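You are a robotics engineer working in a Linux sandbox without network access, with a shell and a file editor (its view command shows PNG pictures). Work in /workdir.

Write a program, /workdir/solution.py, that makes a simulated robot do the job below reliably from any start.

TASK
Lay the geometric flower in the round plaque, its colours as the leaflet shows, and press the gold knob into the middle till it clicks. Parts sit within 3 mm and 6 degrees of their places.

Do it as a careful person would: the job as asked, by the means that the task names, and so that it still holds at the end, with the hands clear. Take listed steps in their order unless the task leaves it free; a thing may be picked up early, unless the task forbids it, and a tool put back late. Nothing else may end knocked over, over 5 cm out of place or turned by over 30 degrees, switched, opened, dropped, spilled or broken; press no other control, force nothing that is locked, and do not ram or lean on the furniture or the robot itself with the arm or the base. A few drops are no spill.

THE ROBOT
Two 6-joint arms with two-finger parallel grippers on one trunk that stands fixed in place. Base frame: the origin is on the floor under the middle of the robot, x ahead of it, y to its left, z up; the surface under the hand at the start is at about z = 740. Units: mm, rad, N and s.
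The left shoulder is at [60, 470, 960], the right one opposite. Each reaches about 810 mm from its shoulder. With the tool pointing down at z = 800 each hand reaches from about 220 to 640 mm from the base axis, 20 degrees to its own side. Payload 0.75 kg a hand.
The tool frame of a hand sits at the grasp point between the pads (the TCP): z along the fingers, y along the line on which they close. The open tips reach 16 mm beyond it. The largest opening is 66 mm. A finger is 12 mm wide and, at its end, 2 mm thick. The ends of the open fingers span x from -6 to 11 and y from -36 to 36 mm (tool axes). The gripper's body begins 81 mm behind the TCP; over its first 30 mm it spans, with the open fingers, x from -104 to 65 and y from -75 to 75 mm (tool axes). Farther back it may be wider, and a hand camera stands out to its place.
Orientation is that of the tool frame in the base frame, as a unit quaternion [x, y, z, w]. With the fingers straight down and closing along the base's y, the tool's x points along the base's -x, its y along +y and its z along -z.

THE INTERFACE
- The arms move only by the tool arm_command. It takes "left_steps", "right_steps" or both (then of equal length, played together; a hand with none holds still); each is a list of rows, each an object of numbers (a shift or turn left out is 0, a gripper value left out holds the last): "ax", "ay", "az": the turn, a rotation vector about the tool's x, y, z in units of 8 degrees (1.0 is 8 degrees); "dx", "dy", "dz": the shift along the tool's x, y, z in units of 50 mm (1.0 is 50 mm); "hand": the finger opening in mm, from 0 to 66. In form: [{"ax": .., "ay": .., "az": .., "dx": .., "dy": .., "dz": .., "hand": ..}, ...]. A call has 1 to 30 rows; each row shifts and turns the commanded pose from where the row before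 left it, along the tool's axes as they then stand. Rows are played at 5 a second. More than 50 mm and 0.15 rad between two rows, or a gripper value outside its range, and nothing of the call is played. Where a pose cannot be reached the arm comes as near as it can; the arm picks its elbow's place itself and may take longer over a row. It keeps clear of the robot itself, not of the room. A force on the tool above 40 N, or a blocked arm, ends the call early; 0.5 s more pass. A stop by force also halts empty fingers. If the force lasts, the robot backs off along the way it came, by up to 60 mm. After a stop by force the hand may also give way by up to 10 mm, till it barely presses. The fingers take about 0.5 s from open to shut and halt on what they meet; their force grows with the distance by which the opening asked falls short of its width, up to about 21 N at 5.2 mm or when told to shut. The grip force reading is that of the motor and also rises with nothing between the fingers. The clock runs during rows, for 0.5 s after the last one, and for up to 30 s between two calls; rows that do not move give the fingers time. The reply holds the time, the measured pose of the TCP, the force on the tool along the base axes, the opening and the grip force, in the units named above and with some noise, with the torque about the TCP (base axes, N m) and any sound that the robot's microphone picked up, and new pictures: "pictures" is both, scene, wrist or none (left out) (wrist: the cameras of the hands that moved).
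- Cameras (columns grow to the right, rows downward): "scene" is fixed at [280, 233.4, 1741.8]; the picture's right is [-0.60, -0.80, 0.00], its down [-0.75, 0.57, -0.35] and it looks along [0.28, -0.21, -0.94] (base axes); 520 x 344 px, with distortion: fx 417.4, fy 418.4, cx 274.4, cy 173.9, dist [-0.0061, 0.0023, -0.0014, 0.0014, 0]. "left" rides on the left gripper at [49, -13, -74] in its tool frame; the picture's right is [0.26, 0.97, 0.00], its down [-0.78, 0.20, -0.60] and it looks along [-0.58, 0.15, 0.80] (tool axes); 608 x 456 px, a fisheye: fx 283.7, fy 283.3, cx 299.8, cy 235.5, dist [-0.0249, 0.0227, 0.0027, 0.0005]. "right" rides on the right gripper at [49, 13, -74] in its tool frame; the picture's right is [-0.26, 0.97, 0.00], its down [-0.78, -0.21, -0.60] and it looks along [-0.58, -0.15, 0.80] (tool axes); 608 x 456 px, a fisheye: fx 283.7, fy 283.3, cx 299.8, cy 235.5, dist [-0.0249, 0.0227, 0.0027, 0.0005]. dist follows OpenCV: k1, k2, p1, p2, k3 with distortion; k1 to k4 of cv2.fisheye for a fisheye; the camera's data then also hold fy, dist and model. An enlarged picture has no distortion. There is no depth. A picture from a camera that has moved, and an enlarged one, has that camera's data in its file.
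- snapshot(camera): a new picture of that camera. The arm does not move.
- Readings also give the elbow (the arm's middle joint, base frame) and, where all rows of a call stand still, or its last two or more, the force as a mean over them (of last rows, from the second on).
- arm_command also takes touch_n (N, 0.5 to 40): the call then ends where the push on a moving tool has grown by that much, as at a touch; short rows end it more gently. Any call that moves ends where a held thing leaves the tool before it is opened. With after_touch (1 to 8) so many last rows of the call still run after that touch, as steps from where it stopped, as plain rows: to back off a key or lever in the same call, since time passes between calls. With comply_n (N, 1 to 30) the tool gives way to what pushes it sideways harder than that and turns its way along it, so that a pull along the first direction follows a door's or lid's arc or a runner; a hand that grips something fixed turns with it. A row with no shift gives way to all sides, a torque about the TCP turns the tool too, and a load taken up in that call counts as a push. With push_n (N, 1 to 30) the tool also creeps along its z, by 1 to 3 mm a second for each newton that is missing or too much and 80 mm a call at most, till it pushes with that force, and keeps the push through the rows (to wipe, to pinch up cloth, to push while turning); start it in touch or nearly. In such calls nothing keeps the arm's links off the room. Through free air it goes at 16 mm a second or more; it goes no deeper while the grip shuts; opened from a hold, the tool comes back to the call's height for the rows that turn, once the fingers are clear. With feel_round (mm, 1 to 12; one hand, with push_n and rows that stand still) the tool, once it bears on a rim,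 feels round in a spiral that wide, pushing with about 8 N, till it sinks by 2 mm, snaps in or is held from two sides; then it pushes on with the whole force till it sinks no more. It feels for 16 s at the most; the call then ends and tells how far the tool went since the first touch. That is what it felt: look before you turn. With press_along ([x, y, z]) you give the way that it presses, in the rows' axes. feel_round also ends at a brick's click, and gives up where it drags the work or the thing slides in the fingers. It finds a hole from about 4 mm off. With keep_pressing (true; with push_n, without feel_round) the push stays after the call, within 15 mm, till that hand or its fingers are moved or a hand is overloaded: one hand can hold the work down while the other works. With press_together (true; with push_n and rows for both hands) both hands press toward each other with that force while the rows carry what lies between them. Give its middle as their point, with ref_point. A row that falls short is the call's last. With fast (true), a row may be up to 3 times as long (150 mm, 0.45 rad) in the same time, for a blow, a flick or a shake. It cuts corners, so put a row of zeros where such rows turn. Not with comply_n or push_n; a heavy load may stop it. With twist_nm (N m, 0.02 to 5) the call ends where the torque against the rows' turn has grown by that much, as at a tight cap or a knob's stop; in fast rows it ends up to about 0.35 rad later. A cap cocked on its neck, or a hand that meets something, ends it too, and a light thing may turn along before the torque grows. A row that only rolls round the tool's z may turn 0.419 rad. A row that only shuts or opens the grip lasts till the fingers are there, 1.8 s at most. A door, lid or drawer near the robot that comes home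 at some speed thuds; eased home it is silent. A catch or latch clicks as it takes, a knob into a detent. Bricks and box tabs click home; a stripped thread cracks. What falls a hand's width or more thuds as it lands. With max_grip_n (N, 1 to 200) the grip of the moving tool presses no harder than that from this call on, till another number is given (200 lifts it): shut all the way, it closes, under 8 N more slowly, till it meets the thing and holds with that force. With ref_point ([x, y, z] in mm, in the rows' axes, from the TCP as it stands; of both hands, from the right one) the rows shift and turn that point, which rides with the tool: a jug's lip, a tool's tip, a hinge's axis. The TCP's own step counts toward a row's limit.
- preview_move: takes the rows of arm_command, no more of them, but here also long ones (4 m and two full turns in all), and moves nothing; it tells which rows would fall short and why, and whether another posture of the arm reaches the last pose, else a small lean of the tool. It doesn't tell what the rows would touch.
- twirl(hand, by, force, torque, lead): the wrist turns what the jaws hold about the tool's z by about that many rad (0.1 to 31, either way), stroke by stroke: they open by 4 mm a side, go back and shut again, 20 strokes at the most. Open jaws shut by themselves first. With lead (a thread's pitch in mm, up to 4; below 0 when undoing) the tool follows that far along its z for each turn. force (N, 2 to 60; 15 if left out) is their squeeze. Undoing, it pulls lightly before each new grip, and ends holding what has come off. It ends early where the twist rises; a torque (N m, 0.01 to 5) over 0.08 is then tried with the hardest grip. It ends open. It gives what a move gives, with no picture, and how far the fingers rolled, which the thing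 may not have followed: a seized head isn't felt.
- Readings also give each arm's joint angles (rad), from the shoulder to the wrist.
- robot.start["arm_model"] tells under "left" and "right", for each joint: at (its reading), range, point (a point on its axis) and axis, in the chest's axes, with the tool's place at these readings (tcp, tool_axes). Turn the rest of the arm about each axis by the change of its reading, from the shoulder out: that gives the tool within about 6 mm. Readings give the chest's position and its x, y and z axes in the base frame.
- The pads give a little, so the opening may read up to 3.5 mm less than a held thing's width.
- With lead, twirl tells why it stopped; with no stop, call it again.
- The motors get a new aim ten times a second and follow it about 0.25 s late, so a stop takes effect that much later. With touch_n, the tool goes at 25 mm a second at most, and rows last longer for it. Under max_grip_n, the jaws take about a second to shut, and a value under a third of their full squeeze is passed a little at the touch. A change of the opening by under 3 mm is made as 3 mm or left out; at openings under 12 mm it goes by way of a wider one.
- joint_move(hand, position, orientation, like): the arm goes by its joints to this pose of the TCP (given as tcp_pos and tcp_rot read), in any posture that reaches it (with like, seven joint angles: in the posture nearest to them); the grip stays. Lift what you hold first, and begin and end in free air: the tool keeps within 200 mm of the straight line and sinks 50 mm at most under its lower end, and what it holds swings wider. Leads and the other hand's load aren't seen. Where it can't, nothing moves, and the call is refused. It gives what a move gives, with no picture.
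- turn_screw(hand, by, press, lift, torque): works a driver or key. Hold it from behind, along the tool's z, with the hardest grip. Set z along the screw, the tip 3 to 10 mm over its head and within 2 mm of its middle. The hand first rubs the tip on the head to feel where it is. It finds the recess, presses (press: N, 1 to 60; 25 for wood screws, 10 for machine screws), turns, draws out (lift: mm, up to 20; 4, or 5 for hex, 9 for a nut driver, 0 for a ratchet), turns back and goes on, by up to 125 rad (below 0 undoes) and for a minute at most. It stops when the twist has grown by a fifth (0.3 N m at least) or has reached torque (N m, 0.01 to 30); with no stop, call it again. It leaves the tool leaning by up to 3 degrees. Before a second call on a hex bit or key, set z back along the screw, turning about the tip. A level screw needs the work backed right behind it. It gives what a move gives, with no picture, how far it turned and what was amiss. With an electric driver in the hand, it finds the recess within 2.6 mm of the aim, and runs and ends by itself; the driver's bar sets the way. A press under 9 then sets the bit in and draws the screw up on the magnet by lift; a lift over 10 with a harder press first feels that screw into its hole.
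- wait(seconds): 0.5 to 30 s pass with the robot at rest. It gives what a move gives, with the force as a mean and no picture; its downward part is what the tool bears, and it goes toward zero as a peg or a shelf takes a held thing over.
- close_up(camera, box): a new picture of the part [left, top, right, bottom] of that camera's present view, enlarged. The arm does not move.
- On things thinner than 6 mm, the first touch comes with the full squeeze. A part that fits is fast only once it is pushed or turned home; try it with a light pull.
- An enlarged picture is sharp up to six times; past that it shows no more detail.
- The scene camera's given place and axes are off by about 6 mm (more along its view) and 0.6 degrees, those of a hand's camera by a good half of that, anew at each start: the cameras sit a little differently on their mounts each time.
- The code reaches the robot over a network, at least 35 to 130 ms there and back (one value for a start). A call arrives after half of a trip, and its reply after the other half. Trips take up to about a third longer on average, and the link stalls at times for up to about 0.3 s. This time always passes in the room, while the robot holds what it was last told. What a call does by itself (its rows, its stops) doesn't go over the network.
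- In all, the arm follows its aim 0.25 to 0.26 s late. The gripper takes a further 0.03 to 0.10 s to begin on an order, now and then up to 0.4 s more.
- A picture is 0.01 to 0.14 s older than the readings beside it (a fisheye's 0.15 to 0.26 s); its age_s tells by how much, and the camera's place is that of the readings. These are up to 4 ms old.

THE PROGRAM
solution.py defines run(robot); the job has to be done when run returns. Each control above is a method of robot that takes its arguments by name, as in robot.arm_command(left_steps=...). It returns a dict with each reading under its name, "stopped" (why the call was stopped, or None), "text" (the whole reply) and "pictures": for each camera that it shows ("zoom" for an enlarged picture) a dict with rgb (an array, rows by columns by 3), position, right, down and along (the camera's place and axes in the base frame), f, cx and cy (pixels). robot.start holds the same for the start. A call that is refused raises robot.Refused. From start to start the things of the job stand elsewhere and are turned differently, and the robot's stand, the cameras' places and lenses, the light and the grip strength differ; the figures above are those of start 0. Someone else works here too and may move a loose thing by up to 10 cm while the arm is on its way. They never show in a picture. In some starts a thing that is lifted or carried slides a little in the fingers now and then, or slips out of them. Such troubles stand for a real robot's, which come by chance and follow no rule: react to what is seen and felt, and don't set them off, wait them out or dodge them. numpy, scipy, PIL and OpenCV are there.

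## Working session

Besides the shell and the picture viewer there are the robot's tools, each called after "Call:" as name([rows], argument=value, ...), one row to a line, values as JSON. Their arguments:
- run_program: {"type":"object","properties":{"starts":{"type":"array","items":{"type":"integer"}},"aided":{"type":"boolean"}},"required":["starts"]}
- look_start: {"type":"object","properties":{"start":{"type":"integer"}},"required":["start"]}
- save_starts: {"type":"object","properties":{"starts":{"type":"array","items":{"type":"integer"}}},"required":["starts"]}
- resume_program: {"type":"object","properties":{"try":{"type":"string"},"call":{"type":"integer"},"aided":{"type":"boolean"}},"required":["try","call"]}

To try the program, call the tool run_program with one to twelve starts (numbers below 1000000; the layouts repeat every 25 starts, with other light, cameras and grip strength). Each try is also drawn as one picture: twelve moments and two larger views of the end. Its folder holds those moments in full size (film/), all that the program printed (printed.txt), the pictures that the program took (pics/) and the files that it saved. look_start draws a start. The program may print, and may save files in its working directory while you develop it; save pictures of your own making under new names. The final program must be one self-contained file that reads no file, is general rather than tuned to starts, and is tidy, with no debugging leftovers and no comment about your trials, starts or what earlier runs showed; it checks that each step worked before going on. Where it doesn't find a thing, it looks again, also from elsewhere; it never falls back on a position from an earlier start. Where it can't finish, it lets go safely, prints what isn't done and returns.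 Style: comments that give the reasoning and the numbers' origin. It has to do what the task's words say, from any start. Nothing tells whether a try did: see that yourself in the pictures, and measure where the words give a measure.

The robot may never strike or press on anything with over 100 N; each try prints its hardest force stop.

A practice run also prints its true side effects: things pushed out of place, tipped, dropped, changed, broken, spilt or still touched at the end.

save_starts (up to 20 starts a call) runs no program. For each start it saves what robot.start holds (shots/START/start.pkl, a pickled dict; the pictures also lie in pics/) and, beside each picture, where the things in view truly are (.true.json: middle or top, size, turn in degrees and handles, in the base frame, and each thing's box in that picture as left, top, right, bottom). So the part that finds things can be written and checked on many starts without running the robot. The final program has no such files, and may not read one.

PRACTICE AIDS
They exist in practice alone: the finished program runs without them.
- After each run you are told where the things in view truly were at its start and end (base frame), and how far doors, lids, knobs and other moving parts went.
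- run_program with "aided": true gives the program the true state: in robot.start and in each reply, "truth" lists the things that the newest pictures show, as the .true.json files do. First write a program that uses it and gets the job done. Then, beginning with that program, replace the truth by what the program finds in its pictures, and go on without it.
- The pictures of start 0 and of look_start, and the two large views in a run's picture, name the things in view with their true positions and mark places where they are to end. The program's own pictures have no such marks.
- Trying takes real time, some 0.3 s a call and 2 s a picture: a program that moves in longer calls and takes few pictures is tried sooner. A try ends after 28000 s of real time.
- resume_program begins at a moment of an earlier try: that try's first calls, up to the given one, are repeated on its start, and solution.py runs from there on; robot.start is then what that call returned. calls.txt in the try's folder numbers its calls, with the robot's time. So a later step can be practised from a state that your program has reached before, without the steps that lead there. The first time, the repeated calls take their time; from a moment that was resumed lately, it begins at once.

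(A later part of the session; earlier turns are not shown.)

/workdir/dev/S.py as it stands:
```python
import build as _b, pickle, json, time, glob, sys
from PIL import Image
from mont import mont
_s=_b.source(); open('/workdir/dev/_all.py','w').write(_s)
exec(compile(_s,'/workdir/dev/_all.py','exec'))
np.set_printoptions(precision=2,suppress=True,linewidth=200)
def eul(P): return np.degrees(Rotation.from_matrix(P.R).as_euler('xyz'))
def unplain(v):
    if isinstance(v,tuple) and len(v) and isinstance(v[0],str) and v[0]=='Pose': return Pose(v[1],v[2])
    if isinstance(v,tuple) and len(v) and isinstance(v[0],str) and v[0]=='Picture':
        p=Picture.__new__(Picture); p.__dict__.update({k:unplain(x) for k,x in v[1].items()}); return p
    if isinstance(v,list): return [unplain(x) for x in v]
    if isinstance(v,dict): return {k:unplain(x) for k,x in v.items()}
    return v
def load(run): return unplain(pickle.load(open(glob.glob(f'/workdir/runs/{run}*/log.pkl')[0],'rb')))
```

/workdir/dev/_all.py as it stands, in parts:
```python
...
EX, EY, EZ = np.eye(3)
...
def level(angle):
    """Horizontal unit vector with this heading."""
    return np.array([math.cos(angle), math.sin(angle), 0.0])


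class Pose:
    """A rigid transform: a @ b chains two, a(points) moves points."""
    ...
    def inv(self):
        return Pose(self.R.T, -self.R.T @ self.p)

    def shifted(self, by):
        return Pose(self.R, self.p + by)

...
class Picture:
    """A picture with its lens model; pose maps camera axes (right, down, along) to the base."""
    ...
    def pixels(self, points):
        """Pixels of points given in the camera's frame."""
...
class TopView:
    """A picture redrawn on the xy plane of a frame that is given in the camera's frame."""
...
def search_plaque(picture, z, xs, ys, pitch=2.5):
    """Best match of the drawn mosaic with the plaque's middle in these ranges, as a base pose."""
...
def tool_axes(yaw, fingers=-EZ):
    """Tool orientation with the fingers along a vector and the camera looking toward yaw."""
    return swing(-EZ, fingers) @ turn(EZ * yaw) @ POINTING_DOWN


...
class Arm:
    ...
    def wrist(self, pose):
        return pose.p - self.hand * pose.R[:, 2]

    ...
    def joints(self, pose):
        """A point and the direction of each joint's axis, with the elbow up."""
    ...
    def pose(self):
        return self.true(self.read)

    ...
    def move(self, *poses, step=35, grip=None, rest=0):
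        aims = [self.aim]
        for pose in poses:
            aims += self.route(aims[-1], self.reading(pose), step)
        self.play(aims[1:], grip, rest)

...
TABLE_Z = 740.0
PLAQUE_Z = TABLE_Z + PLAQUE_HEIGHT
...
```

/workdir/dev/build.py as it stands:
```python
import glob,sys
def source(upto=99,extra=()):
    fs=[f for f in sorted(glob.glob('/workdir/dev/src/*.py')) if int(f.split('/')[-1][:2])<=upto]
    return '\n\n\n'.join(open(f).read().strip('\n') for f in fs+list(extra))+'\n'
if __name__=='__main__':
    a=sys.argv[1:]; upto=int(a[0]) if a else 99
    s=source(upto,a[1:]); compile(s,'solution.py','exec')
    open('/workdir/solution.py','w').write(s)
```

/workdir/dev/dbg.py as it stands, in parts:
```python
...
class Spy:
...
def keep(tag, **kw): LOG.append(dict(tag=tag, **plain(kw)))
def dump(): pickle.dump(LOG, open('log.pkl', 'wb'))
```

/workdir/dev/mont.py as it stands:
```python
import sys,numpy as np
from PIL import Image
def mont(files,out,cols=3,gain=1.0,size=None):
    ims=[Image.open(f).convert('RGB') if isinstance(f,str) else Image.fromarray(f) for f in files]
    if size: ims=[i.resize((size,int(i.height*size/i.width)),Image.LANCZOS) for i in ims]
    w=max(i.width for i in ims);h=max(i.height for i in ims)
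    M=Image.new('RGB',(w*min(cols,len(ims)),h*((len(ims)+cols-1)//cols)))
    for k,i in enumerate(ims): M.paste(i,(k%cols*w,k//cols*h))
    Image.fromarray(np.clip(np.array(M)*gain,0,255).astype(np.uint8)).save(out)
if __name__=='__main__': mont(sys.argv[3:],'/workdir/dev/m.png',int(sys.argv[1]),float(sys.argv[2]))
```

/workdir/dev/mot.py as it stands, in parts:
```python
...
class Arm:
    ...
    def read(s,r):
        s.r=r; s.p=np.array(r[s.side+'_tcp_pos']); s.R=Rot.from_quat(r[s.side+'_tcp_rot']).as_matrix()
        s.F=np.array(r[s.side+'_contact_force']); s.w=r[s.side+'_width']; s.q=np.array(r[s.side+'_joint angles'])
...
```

View /workdir/dev/m.png

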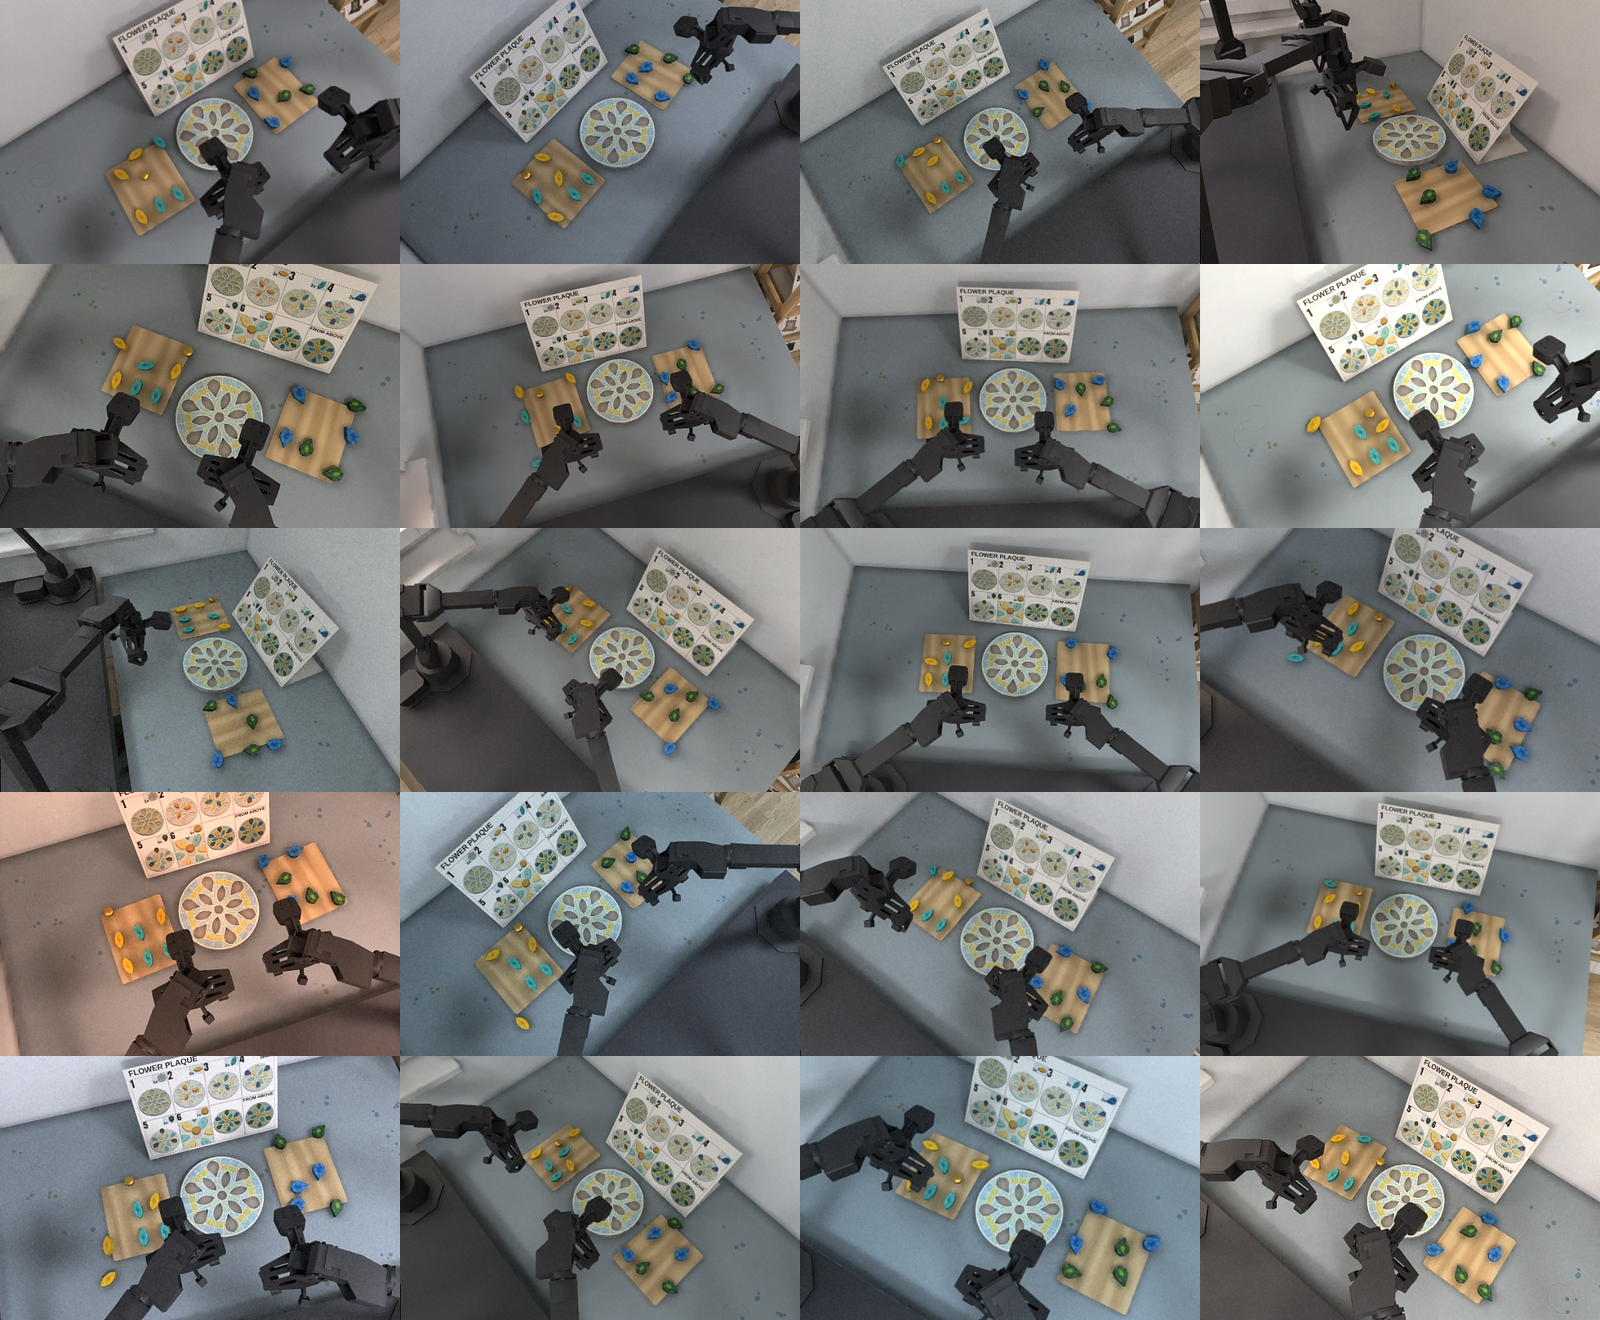

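```bash
cd /workdir/dev; python3 - <<'E'
from S import *
L=load('009_start4')
for i,e in enumerate(L):
    if e['tag']!='world': print(i,e['tag'],e['name'],e['width'],e['zoom'].rgb.shape,e['zoom'].focal,end=' | ')
sel=[e for e in L if e['tag'] in('held','over')]
mont([e['zoom'].rgb for e in sel],'m.png',4,1.3,450)
E
```

```text
1 loose yellow petal 65.8 (608, 608, 3) [763. 763.] | 2 loose yellow petal 51.8 (608, 608, 3) [763. 763.] | 3 loose yellow petal 65.8 (608, 608, 3) [763. 763.] | 4 loose yellow petal 51.8 (608, 608, 3) [763. 763.] | 5 loose yellow petal 65.8 (608, 608, 3) [763. 763.] | 6 loose yellow petal 51.8 (608, 608, 3) [763. 763.] | 7 at yellow petal 51.8 (608, 608, 3) [763. 763.] | 8 held yellow petal 23.8 (608, 608, 3) [763. 763.] | 9 over yellow petal 23.8 (608, 608, 3) [763. 763.] | 10 loose teal petal 65.8 (608, 608, 3) [763. 763.] | 11 loose teal petal 51.8 (608, 608, 3) [763. 763.] | 12 loose teal petal 65.8 (608, 608, 3) [763. 763.] | 13 loose teal petal 51.8 (608, 608, 3) [763. 763.] | 14 loose teal petal 65.8 (608, 608, 3) [763. 763.] | 15 loose teal petal 51.8 (608, 608, 3) [763. 763.] | 16 at teal petal 51.8 (608, 608, 3) [763. 763.] | 17 held teal petal 23.8 (608, 608, 3) [763. 763.] | 18 over teal petal 23.8 (608, 608, 3) [763. 763.] | 19 loose gold knob 65.8 (608, 608, 3) [763. 763.] | 20 loose gold knob 51.8 (608, 608, 3) [763. 763.] | 21 at gold knob 51.8 (608, 608, 3) [763. 763.] | 22 held gold knob 26.2 (608, 608, 3) [763. 763.] | 23 over gold knob 26.2 (608, 608, 3) [763. 763.] | 24 loose blue petal 65.9 (608, 608, 3) [763. 763.] | 25 loose blue petal 51.8 (608, 608, 3) [763. 763.] | 26 loose blue petal 65.9 (608, 608, 3) [763. 763.] | 27 loose blue petal 51.8 (608, 608, 3) [763. 763.] | 28 loose blue petal 65.9 (608, 608, 3) [763. 763.]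 | 29 loose blue petal 51.8 (608, 608, 3) [763. 763.] | 30 at blue petal 51.8 (608, 608, 3) [763. 763.] | 31 held blue petal 34.7 (608, 608, 3) [763. 763.] | 32 over blue petal 34.7 (608, 608, 3) [763. 763.] | 33 loose green petal 65.8 (608, 608, 3) [763. 763.] | 34 loose green petal 51.8 (608, 608, 3) [763. 763.] | 35 loose green petal 65.8 (608, 608, 3) [763. 763.] | 36 loose green petal 51.8 (608, 608, 3) [763. 763.] | 37 loose green petal 65.8 (608, 608, 3) [763. 763.] | 38 loose green petal 51.8 (608, 608, 3) [763. 763.] | 39 at green petal 51.8 (608, 608, 3) [763. 763.] | 40 held green petal 34.7 (608, 608, 3) [763. 763.] | 41 over green petal 34.7 (608, 608, 3) [763. 763.] | 
```

View /workdir/dev/m.png

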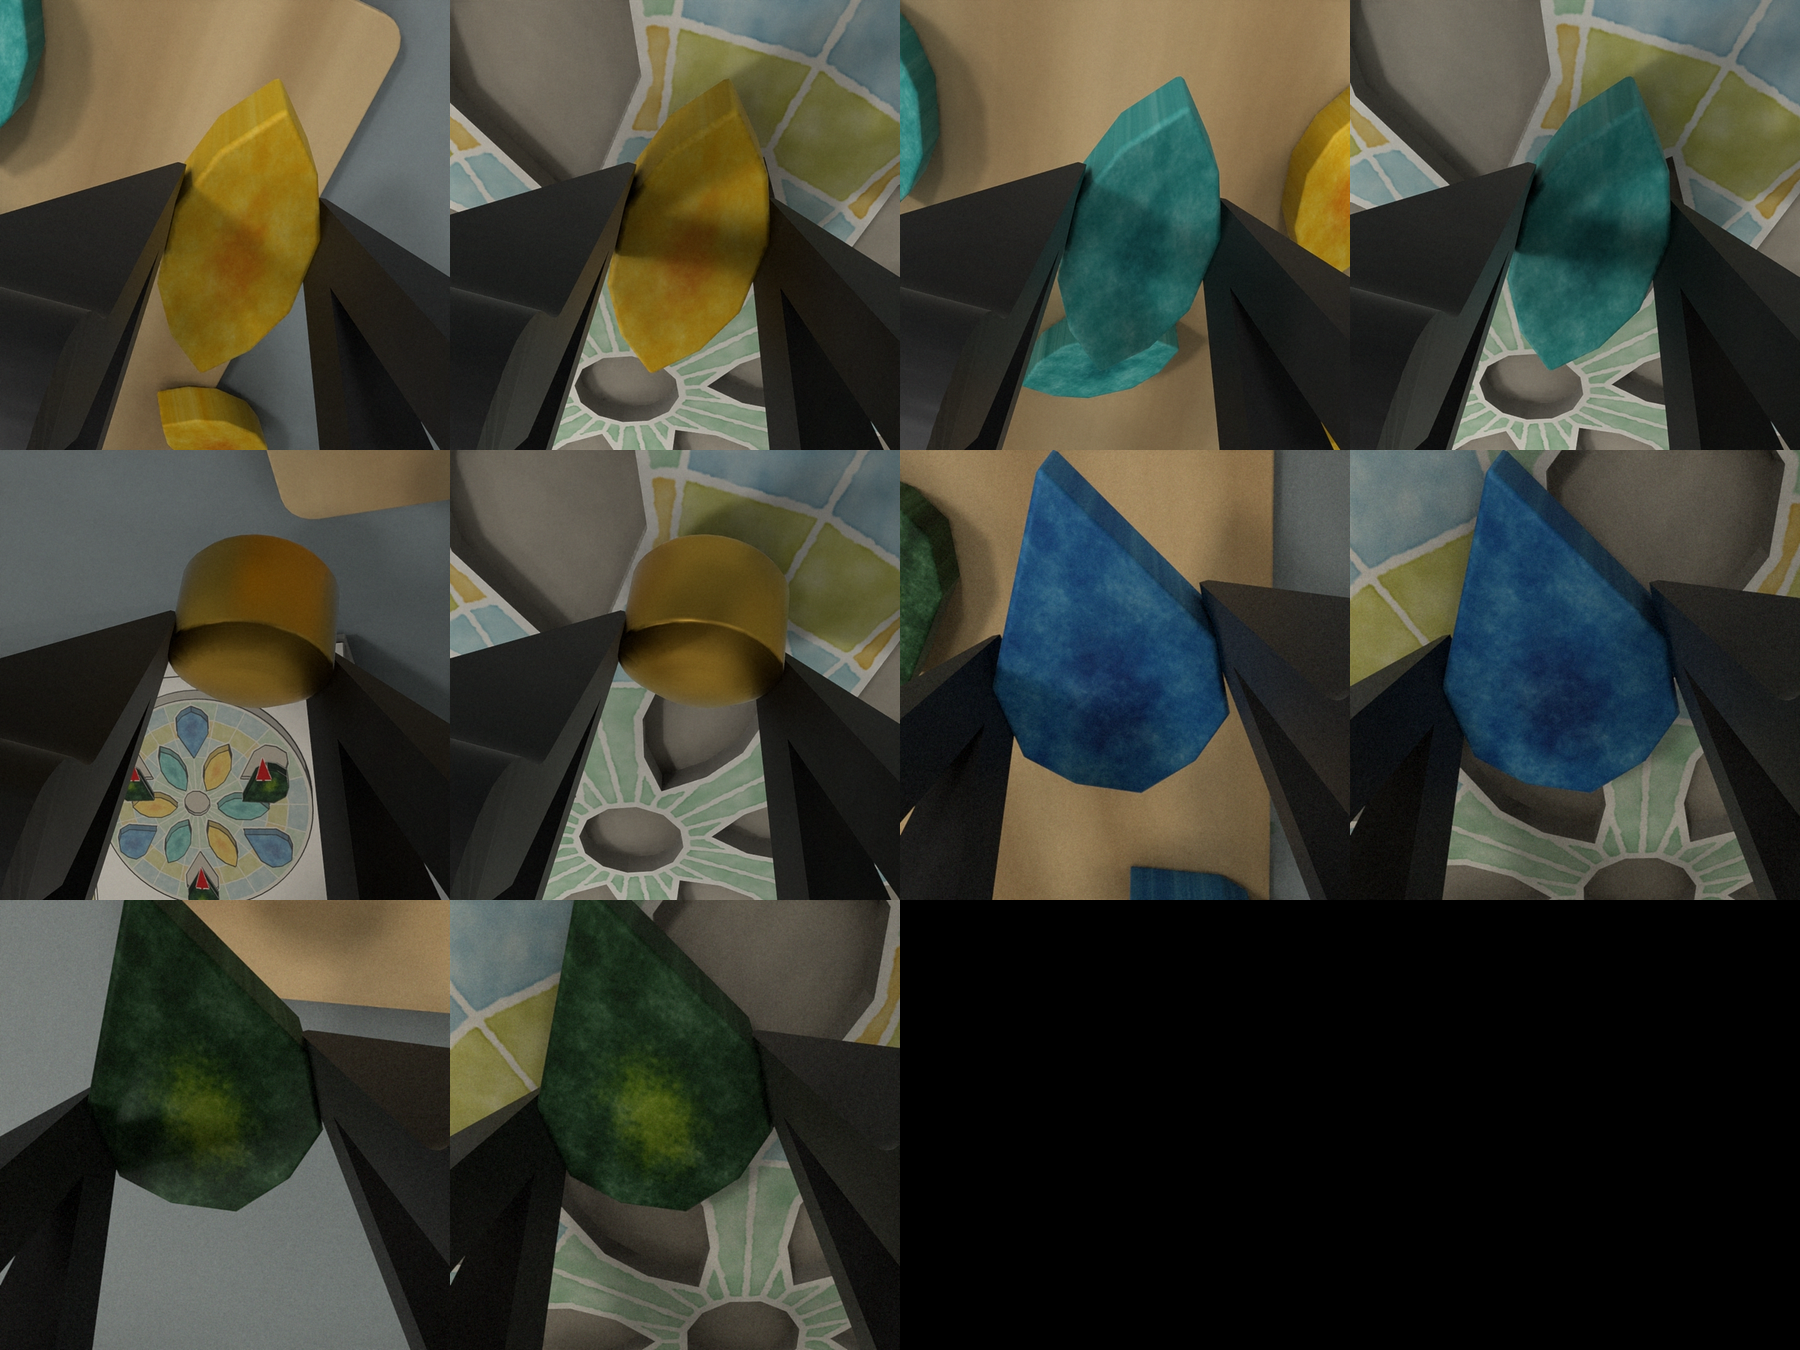

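```bash
cd /workdir/dev; cat > x2.py <<'E'
def park_poses(arm, eye):
    """Folded poses, those that hide least of the table from the eye first."""
    inward = -np.sign(arm.shoulder[1])
    poses = []
    for degrees in (0, 25, 50, 70):
        b = inward * math.radians(degrees)
        poses.append(Pose(tool_axes(b), arm.shoulder + 220 * level(b) + EZ * 70))
    def hidden(pose):
        elbow = arm.joints(pose)[2][0]
        points = np.array([pose.p, pose([-104, 0, -95]), arm.wrist(pose), (elbow + arm.wrist(pose)) / 2, elbow])
        shadow = eye + (points - eye) * ((eye[2] - TABLE_Z) / np.maximum(eye[2] - points[:, 2:], 1))
        gaps = np.linalg.norm((shadow[:, None, :2] - np.array([[530, 330], [530, 110], [530, -110], [530, -330], [370, 0]])), axis=2)
        return np.maximum(0, 300 - gaps).sum()
    return sorted(poses, key=hidden)
def zoom(robot, plain, points):
    uv = plain.pixels(plain.pose.inv()(points))
    h, w = plain.rgb.shape[:2]
    box = np.r_[np.clip(uv.min(0), 0, [w - 20, h - 20]), np.clip(uv.max(0), 20, [w, h])]
    return Picture(robot.close_up(camera='scene', box=[int(v) for v in box])['pictures']['zoom'])
def run(robot):
    robot = Spy(robot); arms = {s: Arm(robot, s) for s in ('left', 'right')}
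    eye = np.array(robot.start['pictures']['scene']['position'])
    for a in arms.values():
        P = park_poses(a, eye)[0]
        a.move(Pose(a.read.R, [*a.read.p[:2], max(a.read.p[2], 1040)]), P.shifted(EZ * 10), rest=2)
    plain = Picture(robot.snapshot(camera='scene')['pictures']['scene'])
    P = search_plaque(plain, PLAQUE_Z, np.array([400, 680]), np.array([-200, 250]))
    c = P.p
    box = lambda x0, x1, y0, y1, z0, z1: np.array([[x, c[1] + y, z] for x in (x0, x1) for y in (y0, y1) for z in (z0, z1)], float)
    keep('s', plain=plain, guess=P, plaque=zoom(robot, plain, box(c[0] - 130, c[0] + 130, -130, 130, 760, 760)),
         left=zoom(robot, plain, box(370, 720, 120, 420, 750, 750)), right=zoom(robot, plain, box(370, 720, -420, -120, 750, 750)),
         leaflet=zoom(robot, plain, np.array([[x, c[1] + y, z] for x, z in ((715, 740), (900, 1010)) for y in (-230, 230)], float)))
    dump()
E
python3 build.py 55 dbg.py x2.py
```

```text
(no output)
```

Call:
run_program(starts=[1,2,3,5,7,8,9,12,15,16], aided=true)

```text
start 1: the program ran to its end; ended at 8 s after 7 calls; force stops 0; side effects: none; picture: runs/010_start1/film.png
truly, at the start (base frame, mm): round plaque middle [508.0, -46.0, 751.0], turned -89.0 degrees; yellow petal middle [475.0, 295.0, 754.0], turned -152.0 degrees; teal petal middle [478.0, 205.0, 754.0], turned -5.0 degrees; yellow petal middle [638.0, 180.0, 754.0], turned -151.0 degrees; teal petal middle [478.0, 141.0, 754.0], turned 3.0 degrees; yellow petal middle [549.0, 199.0, 754.0], turned -42.0 degrees; teal petal middle [563.0, 284.0, 754.0], turned 147.0 degrees; blue petal middle [469.0, -250.0, 754.0], turned 26.0 degrees; green petal middle [441.0, -377.0, 753.0], turned 85.0 degrees; blue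 petal middle [594.0, -239.0, 754.0], turned -5.0 degrees; green petal middle [541.0, -398.0, 754.0], turned 44.0 degrees; blue petal middle [587.0, -307.0, 754.0], turned -108.0 degrees; green petal middle [674.0, -338.0, 754.0], turned -133.0 degrees; gold knob middle [639.0, 257.0, 756.0], turned -69.0 degrees; wide petal board middle [557.0, -306.0, 743.0], turned -87.0 degrees
truly, at the end (base frame, mm): round plaque middle [508.0, -46.0, 751.0], turned -89.0 degrees; yellow petal middle [475.0, 295.0, 754.0], turned -152.0 degrees; teal petal middle [478.0, 205.0, 754.0], turned -5.0 degrees; yellow petal middle [638.0, 180.0, 754.0], turned -151.0 degrees; teal petal middle [478.0, 141.0, 754.0], turned 3.0 degrees; yellow petal middle [549.0, 199.0, 754.0], turned -42.0 degrees; teal petal middle [563.0, 284.0, 754.0], turned 147.0 degrees; blue petal middle [469.0, -250.0, 754.0], turned 26.0 degrees; green petal middle [441.0, -377.0, 753.0], turned 85.0 degrees; blue petal middle [594.0, -239.0, 754.0], turned -5.0 degrees; green petal middle [541.0, -398.0, 754.0], turned 44.0 degrees; blue petal middle [587.0, -307.0, 754.0], turned -108.0 degrees; green petal middle [674.0, -338.0, 754.0], turned -133.0 degrees; gold knob middle [639.0, 257.0, 756.0], turned -69.0 degrees; wide petal board middle [557.0, -306.0, 743.0], turned -87.0 degrees

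start 2: the program ran to its end; ended at 7 s after 7 calls; force stops 0; side effects: none; picture: runs/010_start2/film.png
truly, at the start (base frame, mm): round plaque middle [523.0, 111.0, 751.0], turned -92.0 degrees; yellow petal middle [470.0, 438.0, 754.0], turned 9.0 degrees; teal petal middle [472.0, 374.0, 754.0], turned -3.0 degrees; yellow petal middle [647.0, 386.0, 754.0], turned -88.0 degrees; teal petal middle [474.0, 310.0, 754.0], turned 5.0 degrees; yellow petal middle [586.0, 361.0, 754.0], turned 101.0 degrees; teal petal middle [657.0, 462.0, 754.0], turned -35.0 degrees; blue petal middle [620.0, -82.0, 754.0], turned -161.0 degrees; green petal middle [522.0, -92.0, 754.0], turned 88.0 degrees; blue petal middle [425.0, -259.0, 752.0], turned -27.0 degrees; green petal middle [550.0, -240.0, 754.0], turned 170.0 degrees; blue petal middle [676.0, -230.0, 753.0], turned 175.0 degrees; green petal middle [594.0, -173.0, 754.0], turned 5.0 degrees; gold knob middle [648.0, 302.0, 756.0], turned 126.0 degrees; slim petal board middle [541.0, 376.0, 743.0], turned -88.0 degrees; wide petal board middle [553.0, -173.0, 743.0], turned -89.0 degrees
truly, at the end (base frame, mm): round plaque middle [523.0, 111.0, 751.0], turned -92.0 degrees; yellow petal middle [470.0, 438.0, 754.0], turned 9.0 degrees; teal petal middle [472.0, 374.0, 754.0], turned -3.0 degrees; yellow petal middle [647.0, 386.0, 754.0], turned -88.0 degrees; teal petal middle [474.0, 310.0, 754.0], turned 5.0 degrees; yellow petal middle [586.0, 361.0, 754.0], turned 101.0 degrees; teal petal middle [657.0, 462.0, 754.0], turned -35.0 degrees; blue petal middle [620.0, -82.0, 754.0], turned -161.0 degrees; green petal middle [522.0, -92.0, 754.0], turned 88.0 degrees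; blue petal middle [425.0, -259.0, 752.0], turned -27.0 degrees; green petal middle [550.0, -240.0, 754.0], turned 170.0 degrees; blue petal middle [676.0, -230.0, 753.0], turned 175.0 degrees; green petal middle [594.0, -173.0, 754.0], turned 5.0 degrees; gold knob middle [648.0, 302.0, 756.0], turned 126.0 degrees

start 3: the program ran to its end; ended at 7 s after 7 calls; force stops 0; side effects: none; picture: runs/010_start3/film.png
truly, at the start (base frame, mm): round plaque middle [558.0, -5.0, 751.0], turned -90.0 degrees; yellow petal middle [463.0, 347.0, 754.0], turned -38.0 degrees; teal petal middle [478.0, 255.0, 754.0], turned -5.0 degrees; yellow petal middle [533.0, 342.0, 754.0], turned 108.0 degrees; teal petal middle [488.0, 165.0, 754.0], turned 14.0 degrees; yellow petal middle [583.0, 173.0, 754.0], turned -88.0 degrees; teal petal middle [586.0, 295.0, 754.0], turned -105.0 degrees; blue petal middle [669.0, -324.0, 753.0], turned 149.0 degrees; green petal middle [433.0, -377.0, 752.0], turned 98.0 degrees; blue petal middle [621.0, -190.0, 754.0], turned -158.0 degrees; green petal middle [496.0, -265.0, 754.0], turned 18.0 degrees; blue petal middle [582.0, -378.0, 752.0], turned 68.0 degrees; green petal middle [494.0, -172.0, 754.0], turned 22.0 degrees; gold knob middle [644.0, 362.0, 755.0], turned -53.0 degrees; wide petal board middle [548.0, -265.0, 743.0], turned -90.0 degrees; slim petal board middle [548.0, 255.0, 743.0], turned -90.0 degrees
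truly, at the end (base frame, mm): round plaque middle [558.0, -5.0, 751.0], turned -90.0 degrees; yellow petal middle [463.0, 347.0, 754.0], turned -38.0 degrees; teal petal middle [478.0, 255.0, 754.0], turned -5.0 degrees; yellow petal middle [533.0, 342.0, 754.0], turned 108.0 degrees; teal petal middle [488.0, 165.0, 754.0], turned 14.0 degrees; yellow petal middle [583.0, 173.0, 754.0], turned -88.0 degrees; teal petal middle [586.0, 295.0, 754.0], turned -105.0 degrees; blue petal middle [669.0, -324.0, 753.0], turned 149.0 degrees; green petal middle [433.0, -377.0, 752.0], turned 98.0 degrees; blue petal middle [621.0, -190.0, 754.0], turned -158.0 degrees; green petal middle [496.0, -265.0, 754.0], turned 18.0 degrees; blue petal middle [582.0, -378.0, 752.0], turned 68.0 degrees; green petal middle [494.0, -172.0, 754.0], turned 22.0 degrees; gold knob middle [644.0, 362.0, 755.0], turned -53.0 degrees

start 5: the program ran to its end; ended at 7 s after 7 calls; force stops 0; side effects: none; picture: runs/010_start5/film.png
truly, at the start (base frame, mm): round plaque middle [558.0, -55.0, 751.0], turned -90.0 degrees; yellow petal middle [485.0, 189.0, 754.0], turned -106.0 degrees; teal petal middle [375.0, 299.0, 748.0], turned 86.0 degrees; yellow petal middle [658.0, 314.0, 752.0], turned -176.0 degrees; teal petal middle [486.0, 132.0, 754.0], turned 6.0 degrees; yellow petal middle [656.0, 113.0, 754.0], turned -154.0 degrees; teal petal middle [556.0, 310.0, 752.0], turned 3.0 degrees; blue petal middle [478.0, -231.0, 754.0], turned -62.0 degrees; green petal middle [479.0, -321.0, 754.0], turned -174.0 degrees; blue petal middle [556.0, -233.0, 754.0], turned 0.0 degrees; green petal middle [461.0, -409.0, 754.0], turned -84.0 degrees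; blue petal middle [655.0, -388.0, 754.0], turned 34.0 degrees; green petal middle [589.0, -315.0, 754.0], turned 4.0 degrees; gold knob middle [628.0, 240.0, 756.0], turned 52.0 degrees; slim petal board middle [552.0, 200.0, 743.0], turned -87.0 degrees; wide petal board middle [548.0, -315.0, 743.0], turned -90.0 degrees
truly, at the end (base frame, mm): round plaque middle [558.0, -55.0, 751.0], turned -90.0 degrees; yellow petal middle [485.0, 189.0, 754.0], turned -106.0 degrees; teal petal middle [375.0, 299.0, 748.0], turned 86.0 degrees; yellow petal middle [658.0, 314.0, 752.0], turned -176.0 degrees; teal petal middle [486.0, 132.0, 754.0], turned 6.0 degrees; yellow petal middle [656.0, 113.0, 754.0], turned -154.0 degrees; teal petal middle [556.0, 310.0, 752.0], turned 3.0 degrees; blue petal middle [478.0, -231.0, 754.0], turned -62.0 degrees; green petal middle [479.0, -321.0, 754.0], turned -174.0 degrees; blue petal middle [556.0, -233.0, 754.0], turned 0.0 degrees; green petal middle [461.0, -409.0, 754.0], turned -84.0 degrees; blue petal middle [655.0, -388.0, 754.0], turned 34.0 degrees; green petal middle [589.0, -315.0, 754.0], turned 4.0 degrees; gold knob middle [628.0, 240.0, 756.0], turned 52.0 degrees; wide petal board middle [548.0, -315.0, 743.0], turned -90.0 degrees

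start 7: the program ran to its end; ended at 7 s after 7 calls; force stops 0; side effects: none; picture: runs/010_start7/film.png
truly, at the start (base frame, mm): round plaque middle [558.0, -5.0, 751.0], turned -90.0 degrees; yellow petal middle [478.0, 319.0, 754.0], turned 7.0 degrees; teal petal middle [478.0, 255.0, 754.0], turned -5.0 degrees; yellow petal middle [661.0, 364.0, 753.0], turned 116.0 degrees; teal petal middle [478.0, 191.0, 754.0], turned 3.0 degrees; yellow petal middle [544.0, 189.0, 754.0], turned 106.0 degrees; teal petal middle [564.0, 255.0, 754.0], turned 4.0 degrees; blue petal middle [456.0, -203.0, 754.0], turned -29.0 degrees; green petal middle [611.0, -367.0, 754.0], turned -67.0 degrees; blue petal middle [566.0, -179.0, 754.0], turned 108.0 degrees; green petal middle [441.0, -329.0, 754.0], turned 173.0 degrees; blue petal middle [670.0, -238.0, 753.0], turned -79.0 degrees; green petal middle [605.0, -287.0, 754.0], turned 104.0 degrees; gold knob middle [599.0, 201.0, 756.0], turned 10.0 degrees; slim petal board middle [548.0, 255.0, 743.0], turned -90.0 degrees; wide petal board middle [548.0, -265.0, 743.0], turned -90.0 degrees
truly, at the end (base frame, mm): round plaque middle [558.0, -5.0, 751.0], turned -90.0 degrees; yellow petal middle [478.0, 319.0, 754.0], turned 7.0 degrees; teal petal middle [478.0, 255.0, 754.0], turned -5.0 degrees; yellow petal middle [661.0, 364.0, 753.0], turned 116.0 degrees; teal petal middle [478.0, 191.0, 754.0], turned 3.0 degrees; yellow petal middle [544.0, 189.0, 754.0], turned 106.0 degrees; teal petal middle [564.0, 255.0, 754.0], turned 4.0 degrees; blue petal middle [456.0, -203.0, 754.0], turned -29.0 degrees; green petal middle [611.0, -367.0, 754.0], turned -67.0 degrees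; blue petal middle [566.0, -179.0, 754.0], turned 108.0 degrees; green petal middle [441.0, -329.0, 754.0], turned 173.0 degrees; blue petal middle [670.0, -238.0, 753.0], turned -79.0 degrees; green petal middle [605.0, -287.0, 754.0], turned 104.0 degrees; gold knob middle [599.0, 201.0, 756.0], turned 10.0 degrees; wide petal board middle [548.0, -265.0, 743.0], turned -90.0 degrees

start 8: the program ran to its end; ended at 7 s after 7 calls; force stops 0; side effects: none; picture: runs/010_start8/film.png
truly, at the start (base frame, mm): round plaque middle [583.0, -59.0, 751.0], turned 96.0 degrees; yellow petal middle [528.0, 269.0, 754.0], turned 7.0 degrees; teal petal middle [528.0, 205.0, 754.0], turned -5.0 degrees; yellow petal middle [614.0, 269.0, 754.0], turned -8.0 degrees; teal petal middle [528.0, 141.0, 754.0], turned 3.0 degrees; yellow petal middle [682.0, 111.0, 754.0], turned -18.0 degrees; teal petal middle [656.0, 186.0, 754.0], turned 156.0 degrees; blue petal middle [477.0, -415.0, 753.0], turned -118.0 degrees; green petal middle [587.0, -421.0, 753.0], turned -13.0 degrees; blue petal middle [592.0, -239.0, 754.0], turned 99.0 degrees; green petal middle [629.0, -333.0, 754.0], turned 74.0 degrees; blue petal middle [673.0, -426.0, 752.0], turned -178.0 degrees; green petal middle [507.0, -233.0, 754.0], turned 11.0 degrees; gold knob middle [681.0, 290.0, 756.0], turned 43.0 degrees; wide petal board middle [598.0, -315.0, 743.0], turned -90.0 degrees
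truly, at the end (base frame, mm): round plaque middle [583.0, -59.0, 751.0], turned 96.0 degrees; yellow petal middle [528.0, 269.0, 754.0], turned 7.0 degrees; teal petal middle [528.0, 205.0, 754.0], turned -5.0 degrees; yellow petal middle [614.0, 269.0, 754.0], turned -8.0 degrees; teal petal middle [528.0, 141.0, 754.0], turned 3.0 degrees; yellow petal middle [682.0, 111.0, 754.0], turned -18.0 degrees; teal petal middle [656.0, 186.0, 754.0], turned 156.0 degrees; blue petal middle [477.0, -415.0, 753.0], turned -118.0 degrees; green petal middle [587.0, -421.0, 753.0], turned -13.0 degrees; blue petal middle [592.0, -239.0, 754.0], turned 99.0 degrees; green petal middle [629.0, -333.0, 754.0], turned 74.0 degrees; blue petal middle [673.0, -426.0, 752.0], turned -178.0 degrees; green petal middle [507.0, -233.0, 754.0], turned 11.0 degrees; gold knob middle [681.0, 290.0, 756.0], turned 43.0 degrees

start 9: the program ran to its end; ended at 7 s after 7 calls; force stops 0; side effects: none; picture: runs/010_start9/film.png
truly, at the start (base frame, mm): round plaque middle [558.0, 45.0, 751.0], turned -90.0 degrees; yellow petal middle [472.0, 364.0, 754.0], turned 10.0 degrees; teal petal middle [476.0, 300.0, 754.0], turned -2.0 degrees; yellow petal middle [563.0, 247.0, 754.0], turned 121.0 degrees; teal petal middle [479.0, 236.0, 754.0], turned 6.0 degrees; yellow petal middle [634.0, 303.0, 754.0], turned 126.0 degrees; teal petal middle [553.0, 353.0, 754.0], turned 93.0 degrees; blue petal middle [659.0, -330.0, 752.0], turned 105.0 degrees; green petal middle [530.0, -250.0, 754.0], turned -168.0 degrees; blue petal middle [594.0, -175.0, 754.0], turned 134.0 degrees; green petal middle [509.0, -128.0, 754.0], turned -55.0 degrees; blue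 petal middle [420.0, -315.0, 752.0], turned 4.0 degrees; green petal middle [628.0, -250.0, 754.0], turned 162.0 degrees; gold knob middle [627.0, 416.0, 754.0], turned 67.0 degrees; slim petal board middle [546.0, 304.0, 743.0], turned -87.0 degrees; wide petal board middle [548.0, -215.0, 743.0], turned -90.0 degrees
truly, at the end (base frame, mm): round plaque middle [558.0, 45.0, 751.0], turned -90.0 degrees; yellow petal middle [472.0, 364.0, 754.0], turned 10.0 degrees; teal petal middle [476.0, 300.0, 754.0], turned -2.0 degrees; yellow petal middle [563.0, 247.0, 754.0], turned 121.0 degrees; teal petal middle [479.0, 236.0, 754.0], turned 6.0 degrees; yellow petal middle [634.0, 303.0, 754.0], turned 126.0 degrees; teal petal middle [553.0, 353.0, 754.0], turned 93.0 degrees; blue petal middle [659.0, -330.0, 752.0], turned 105.0 degrees; green petal middle [530.0, -250.0, 754.0], turned -168.0 degrees; blue petal middle [594.0, -175.0, 754.0], turned 134.0 degrees; green petal middle [509.0, -128.0, 754.0], turned -55.0 degrees; blue petal middle [420.0, -315.0, 752.0], turned 4.0 degrees; green petal middle [628.0, -250.0, 754.0], turned 162.0 degrees; gold knob middle [627.0, 416.0, 754.0], turned 67.0 degrees; slim petal board middle [546.0, 304.0, 743.0], turned -87.0 degrees

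start 12: the program ran to its end; ended at 7 s after 7 calls; force stops 0; side effects: none; picture: runs/010_start12/film.png
truly, at the start (base frame, mm): round plaque middle [558.0, 8.0, 751.0], turned -86.0 degrees; yellow petal middle [475.0, 322.0, 754.0], turned 11.0 degrees; teal petal middle [479.0, 259.0, 754.0], turned -1.0 degrees; yellow petal middle [560.0, 328.0, 754.0], turned -4.0 degrees; teal petal middle [483.0, 195.0, 754.0], turned 7.0 degrees; yellow petal middle [593.0, 186.0, 754.0], turned -10.0 degrees; teal petal middle [565.0, 264.0, 754.0], turned 8.0 degrees; blue petal middle [508.0, -221.0, 754.0], turned 14.0 degrees; green petal middle [515.0, -284.0, 754.0], turned -178.0 degrees; blue petal middle [665.0, -176.0, 754.0], turned -40.0 degrees; green petal middle [483.0, -358.0, 754.0], turned -155.0 degrees; blue petal middle [670.0, -291.0, 754.0], turned 94.0 degrees; green petal middle [591.0, -219.0, 754.0], turned -78.0 degrees; gold knob middle [657.0, 338.0, 756.0], turned 126.0 degrees; wide petal board middle [560.0, -279.0, 743.0], turned -83.0 degrees; slim petal board middle [549.0, 263.0, 743.0], turned -86.0 degrees
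truly, at the end (base frame, mm): round plaque middle [558.0, 8.0, 751.0], turned -86.0 degrees; yellow petal middle [475.0, 322.0, 754.0], turned 11.0 degrees; teal petal middle [479.0, 259.0, 754.0], turned -1.0 degrees; yellow petal middle [560.0, 328.0, 754.0], turned -4.0 degrees; teal petal middle [483.0, 195.0, 754.0], turned 7.0 degrees; yellow petal middle [593.0, 186.0, 754.0], turned -10.0 degrees; teal petal middle [565.0, 264.0, 754.0], turned 8.0 degrees; blue petal middle [508.0, -221.0, 754.0], turned 14.0 degrees; green petal middle [515.0, -284.0, 754.0], turned -178.0 degrees; blue petal middle [665.0, -176.0, 754.0], turned -40.0 degrees; green petal middle [483.0, -358.0, 754.0], turned -155.0 degrees; blue petal middle [670.0, -291.0, 754.0], turned 94.0 degrees; green petal middle [591.0, -219.0, 754.0], turned -78.0 degrees; gold knob middle [657.0, 338.0, 756.0], turned 126.0 degrees; slim petal board middle [549.0, 263.0, 743.0], turned -86.0 degrees; wide petal board middle [560.0, -279.0, 743.0], turned -83.0 degrees

start 15: the program ran to its end; ended at 7 s after 7 calls; force stops 0; side effects: none; picture: runs/010_start15/film.png
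truly, at the start (base frame, mm): round plaque middle [540.0, 0.0, 751.0], turned 175.0 degrees; yellow petal middle [478.0, 319.0, 754.0], turned 7.0 degrees; teal petal middle [478.0, 255.0, 754.0], turned -5.0 degrees; yellow petal middle [579.0, 303.0, 754.0], turned -41.0 degrees; teal petal middle [478.0, 191.0, 754.0], turned 3.0 degrees; yellow petal middle [564.0, 191.0, 754.0], turned -2.0 degrees; teal petal middle [639.0, 320.0, 754.0], turned 80.0 degrees; blue petal middle [512.0, -197.0, 754.0], turned 120.0 degrees; green petal middle [497.0, -267.0, 754.0], turned 175.0 degrees; blue petal middle [587.0, -371.0, 754.0], turned -141.0 degrees; green petal middle [461.0, -361.0, 754.0], turned -150.0 degrees; blue petal middle [660.0, -221.0, 754.0], turned -11.0 degrees; green petal middle [583.0, -268.0, 754.0], turned 4.0 degrees; gold knob middle [632.0, 201.0, 756.0], turned 34.0 degrees; wide petal board middle [542.0, -267.0, 743.0], turned -90.0 degrees; slim petal board middle [548.0, 255.0, 743.0], turned -90.0 degrees
truly, at the end (base frame, mm): round plaque middle [540.0, 0.0, 751.0], turned 175.0 degrees; yellow petal middle [478.0, 319.0, 754.0], turned 7.0 degrees; teal petal middle [478.0, 255.0, 754.0], turned -5.0 degrees; yellow petal middle [579.0, 303.0, 754.0], turned -41.0 degrees; teal petal middle [478.0, 191.0, 754.0], turned 3.0 degrees; yellow petal middle [564.0, 191.0, 754.0], turned -2.0 degrees; teal petal middle [639.0, 320.0, 754.0], turned 80.0 degrees; blue petal middle [512.0, -197.0, 754.0], turned 120.0 degrees; green petal middle [497.0, -267.0, 754.0], turned 175.0 degrees; blue petal middle [587.0, -371.0, 754.0], turned -141.0 degrees; green petal middle [461.0, -361.0, 754.0], turned -150.0 degrees; blue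 petal middle [660.0, -221.0, 754.0], turned -11.0 degrees; green petal middle [583.0, -268.0, 754.0], turned 4.0 degrees; gold knob middle [632.0, 201.0, 756.0], turned 34.0 degrees; wide petal board middle [542.0, -267.0, 743.0], turned -90.0 degrees

start 16: the program ran to its end; ended at 7 s after 7 calls; force stops 0; side effects: none; picture: runs/010_start16/film.png
truly, at the start (base frame, mm): round plaque middle [543.0, -48.0, 751.0], turned -88.0 degrees; yellow petal middle [387.0, 326.0, 748.0], turned 123.0 degrees; teal petal middle [478.0, 205.0, 754.0], turned -5.0 degrees; yellow petal middle [481.0, 310.0, 753.0], turned 170.0 degrees; teal petal middle [478.0, 141.0, 754.0], turned 3.0 degrees; yellow petal middle [577.0, 152.0, 754.0], turned -26.0 degrees; teal petal middle [564.0, 205.0, 754.0], turned 4.0 degrees; blue petal middle [512.0, -284.0, 754.0], turned 88.0 degrees; green petal middle [673.0, -272.0, 753.0], turned -179.0 degrees; blue petal middle [460.0, -254.0, 754.0], turned -86.0 degrees; green petal middle [421.0, -370.0, 753.0], turned -25.0 degrees; blue petal middle [543.0, -356.0, 754.0], turned -20.0 degrees; green petal middle [675.0, -407.0, 752.0], turned 120.0 degrees; gold knob middle [659.0, 213.0, 756.0], turned 108.0 degrees; slim petal board middle [548.0, 205.0, 743.0], turned -90.0 degrees
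truly, at the end (base frame, mm): round plaque middle [543.0, -48.0, 751.0], turned -88.0 degrees; yellow petal middle [387.0, 326.0, 748.0], turned 123.0 degrees; teal petal middle [478.0, 205.0, 754.0], turned -5.0 degrees; yellow petal middle [481.0, 310.0, 753.0], turned 170.0 degrees; teal petal middle [478.0, 141.0, 754.0], turned 3.0 degrees; yellow petal middle [577.0, 152.0, 754.0], turned -26.0 degrees; teal petal middle [564.0, 205.0, 754.0], turned 4.0 degrees; blue petal middle [512.0, -284.0, 754.0], turned 88.0 degrees; green petal middle [673.0, -272.0, 753.0], turned -179.0 degrees; blue petal middle [460.0, -254.0, 754.0], turned -86.0 degrees; green petal middle [421.0, -370.0, 753.0], turned -25.0 degrees; blue petal middle [543.0, -356.0, 754.0], turned -20.0 degrees; green petal middle [675.0, -407.0, 752.0], turned 120.0 degrees; gold knob middle [659.0, 213.0, 756.0], turned 108.0 degrees; wide petal board middle [548.0, -315.0, 743.0], turned -90.0 degrees
```

```bash
cd /workdir/dev; python3 - <<'E'
from S import *
N=[1,2,3,5,7,8,9,12,15,16]
D={n:load(f'010_start{n}/')[0] for n in N}
print([D[n]['leaflet'].rgb.shape for n in N])
ims=[]
for n in N:
    d=D[n]; p=d['leaflet']; c=d['guess'].p
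    t=math.radians(32); up=np.array([math.sin(t),0,math.cos(t)])
    F=Pose(np.array([-EY,-up,np.cross(-EY,-up)]).T,[808,c[1],873])
    v=TopView(p,p.pose.inv()@F,(-240,240),(-190,190),1.0); ims.append(np.clip(v.rgb*230/np.percentile(v.rgb,90,axis=(0,1)),0,255).astype(np.uint8))
mont(ims,'m.png',4,1.0)
mont([D[n]['plain'].rgb for n in N],'r.png',4,1.4,400)
E
```

```text
Traceback (most recent call last):
  File "<stdin>", line 3, in <module>
  File "/workdir/dev/S.py", line 15, in load
    def load(run): return unplain(pickle.load(open(glob.glob(f'/workdir/runs/{run}*/log.pkl')[0],'rb')))
                                                   ~~~~~~~~~~~~~~~~~~~~~~~~~~~~~~~~~~~~~~~~~~^^^
IndexError: list index out of range
```

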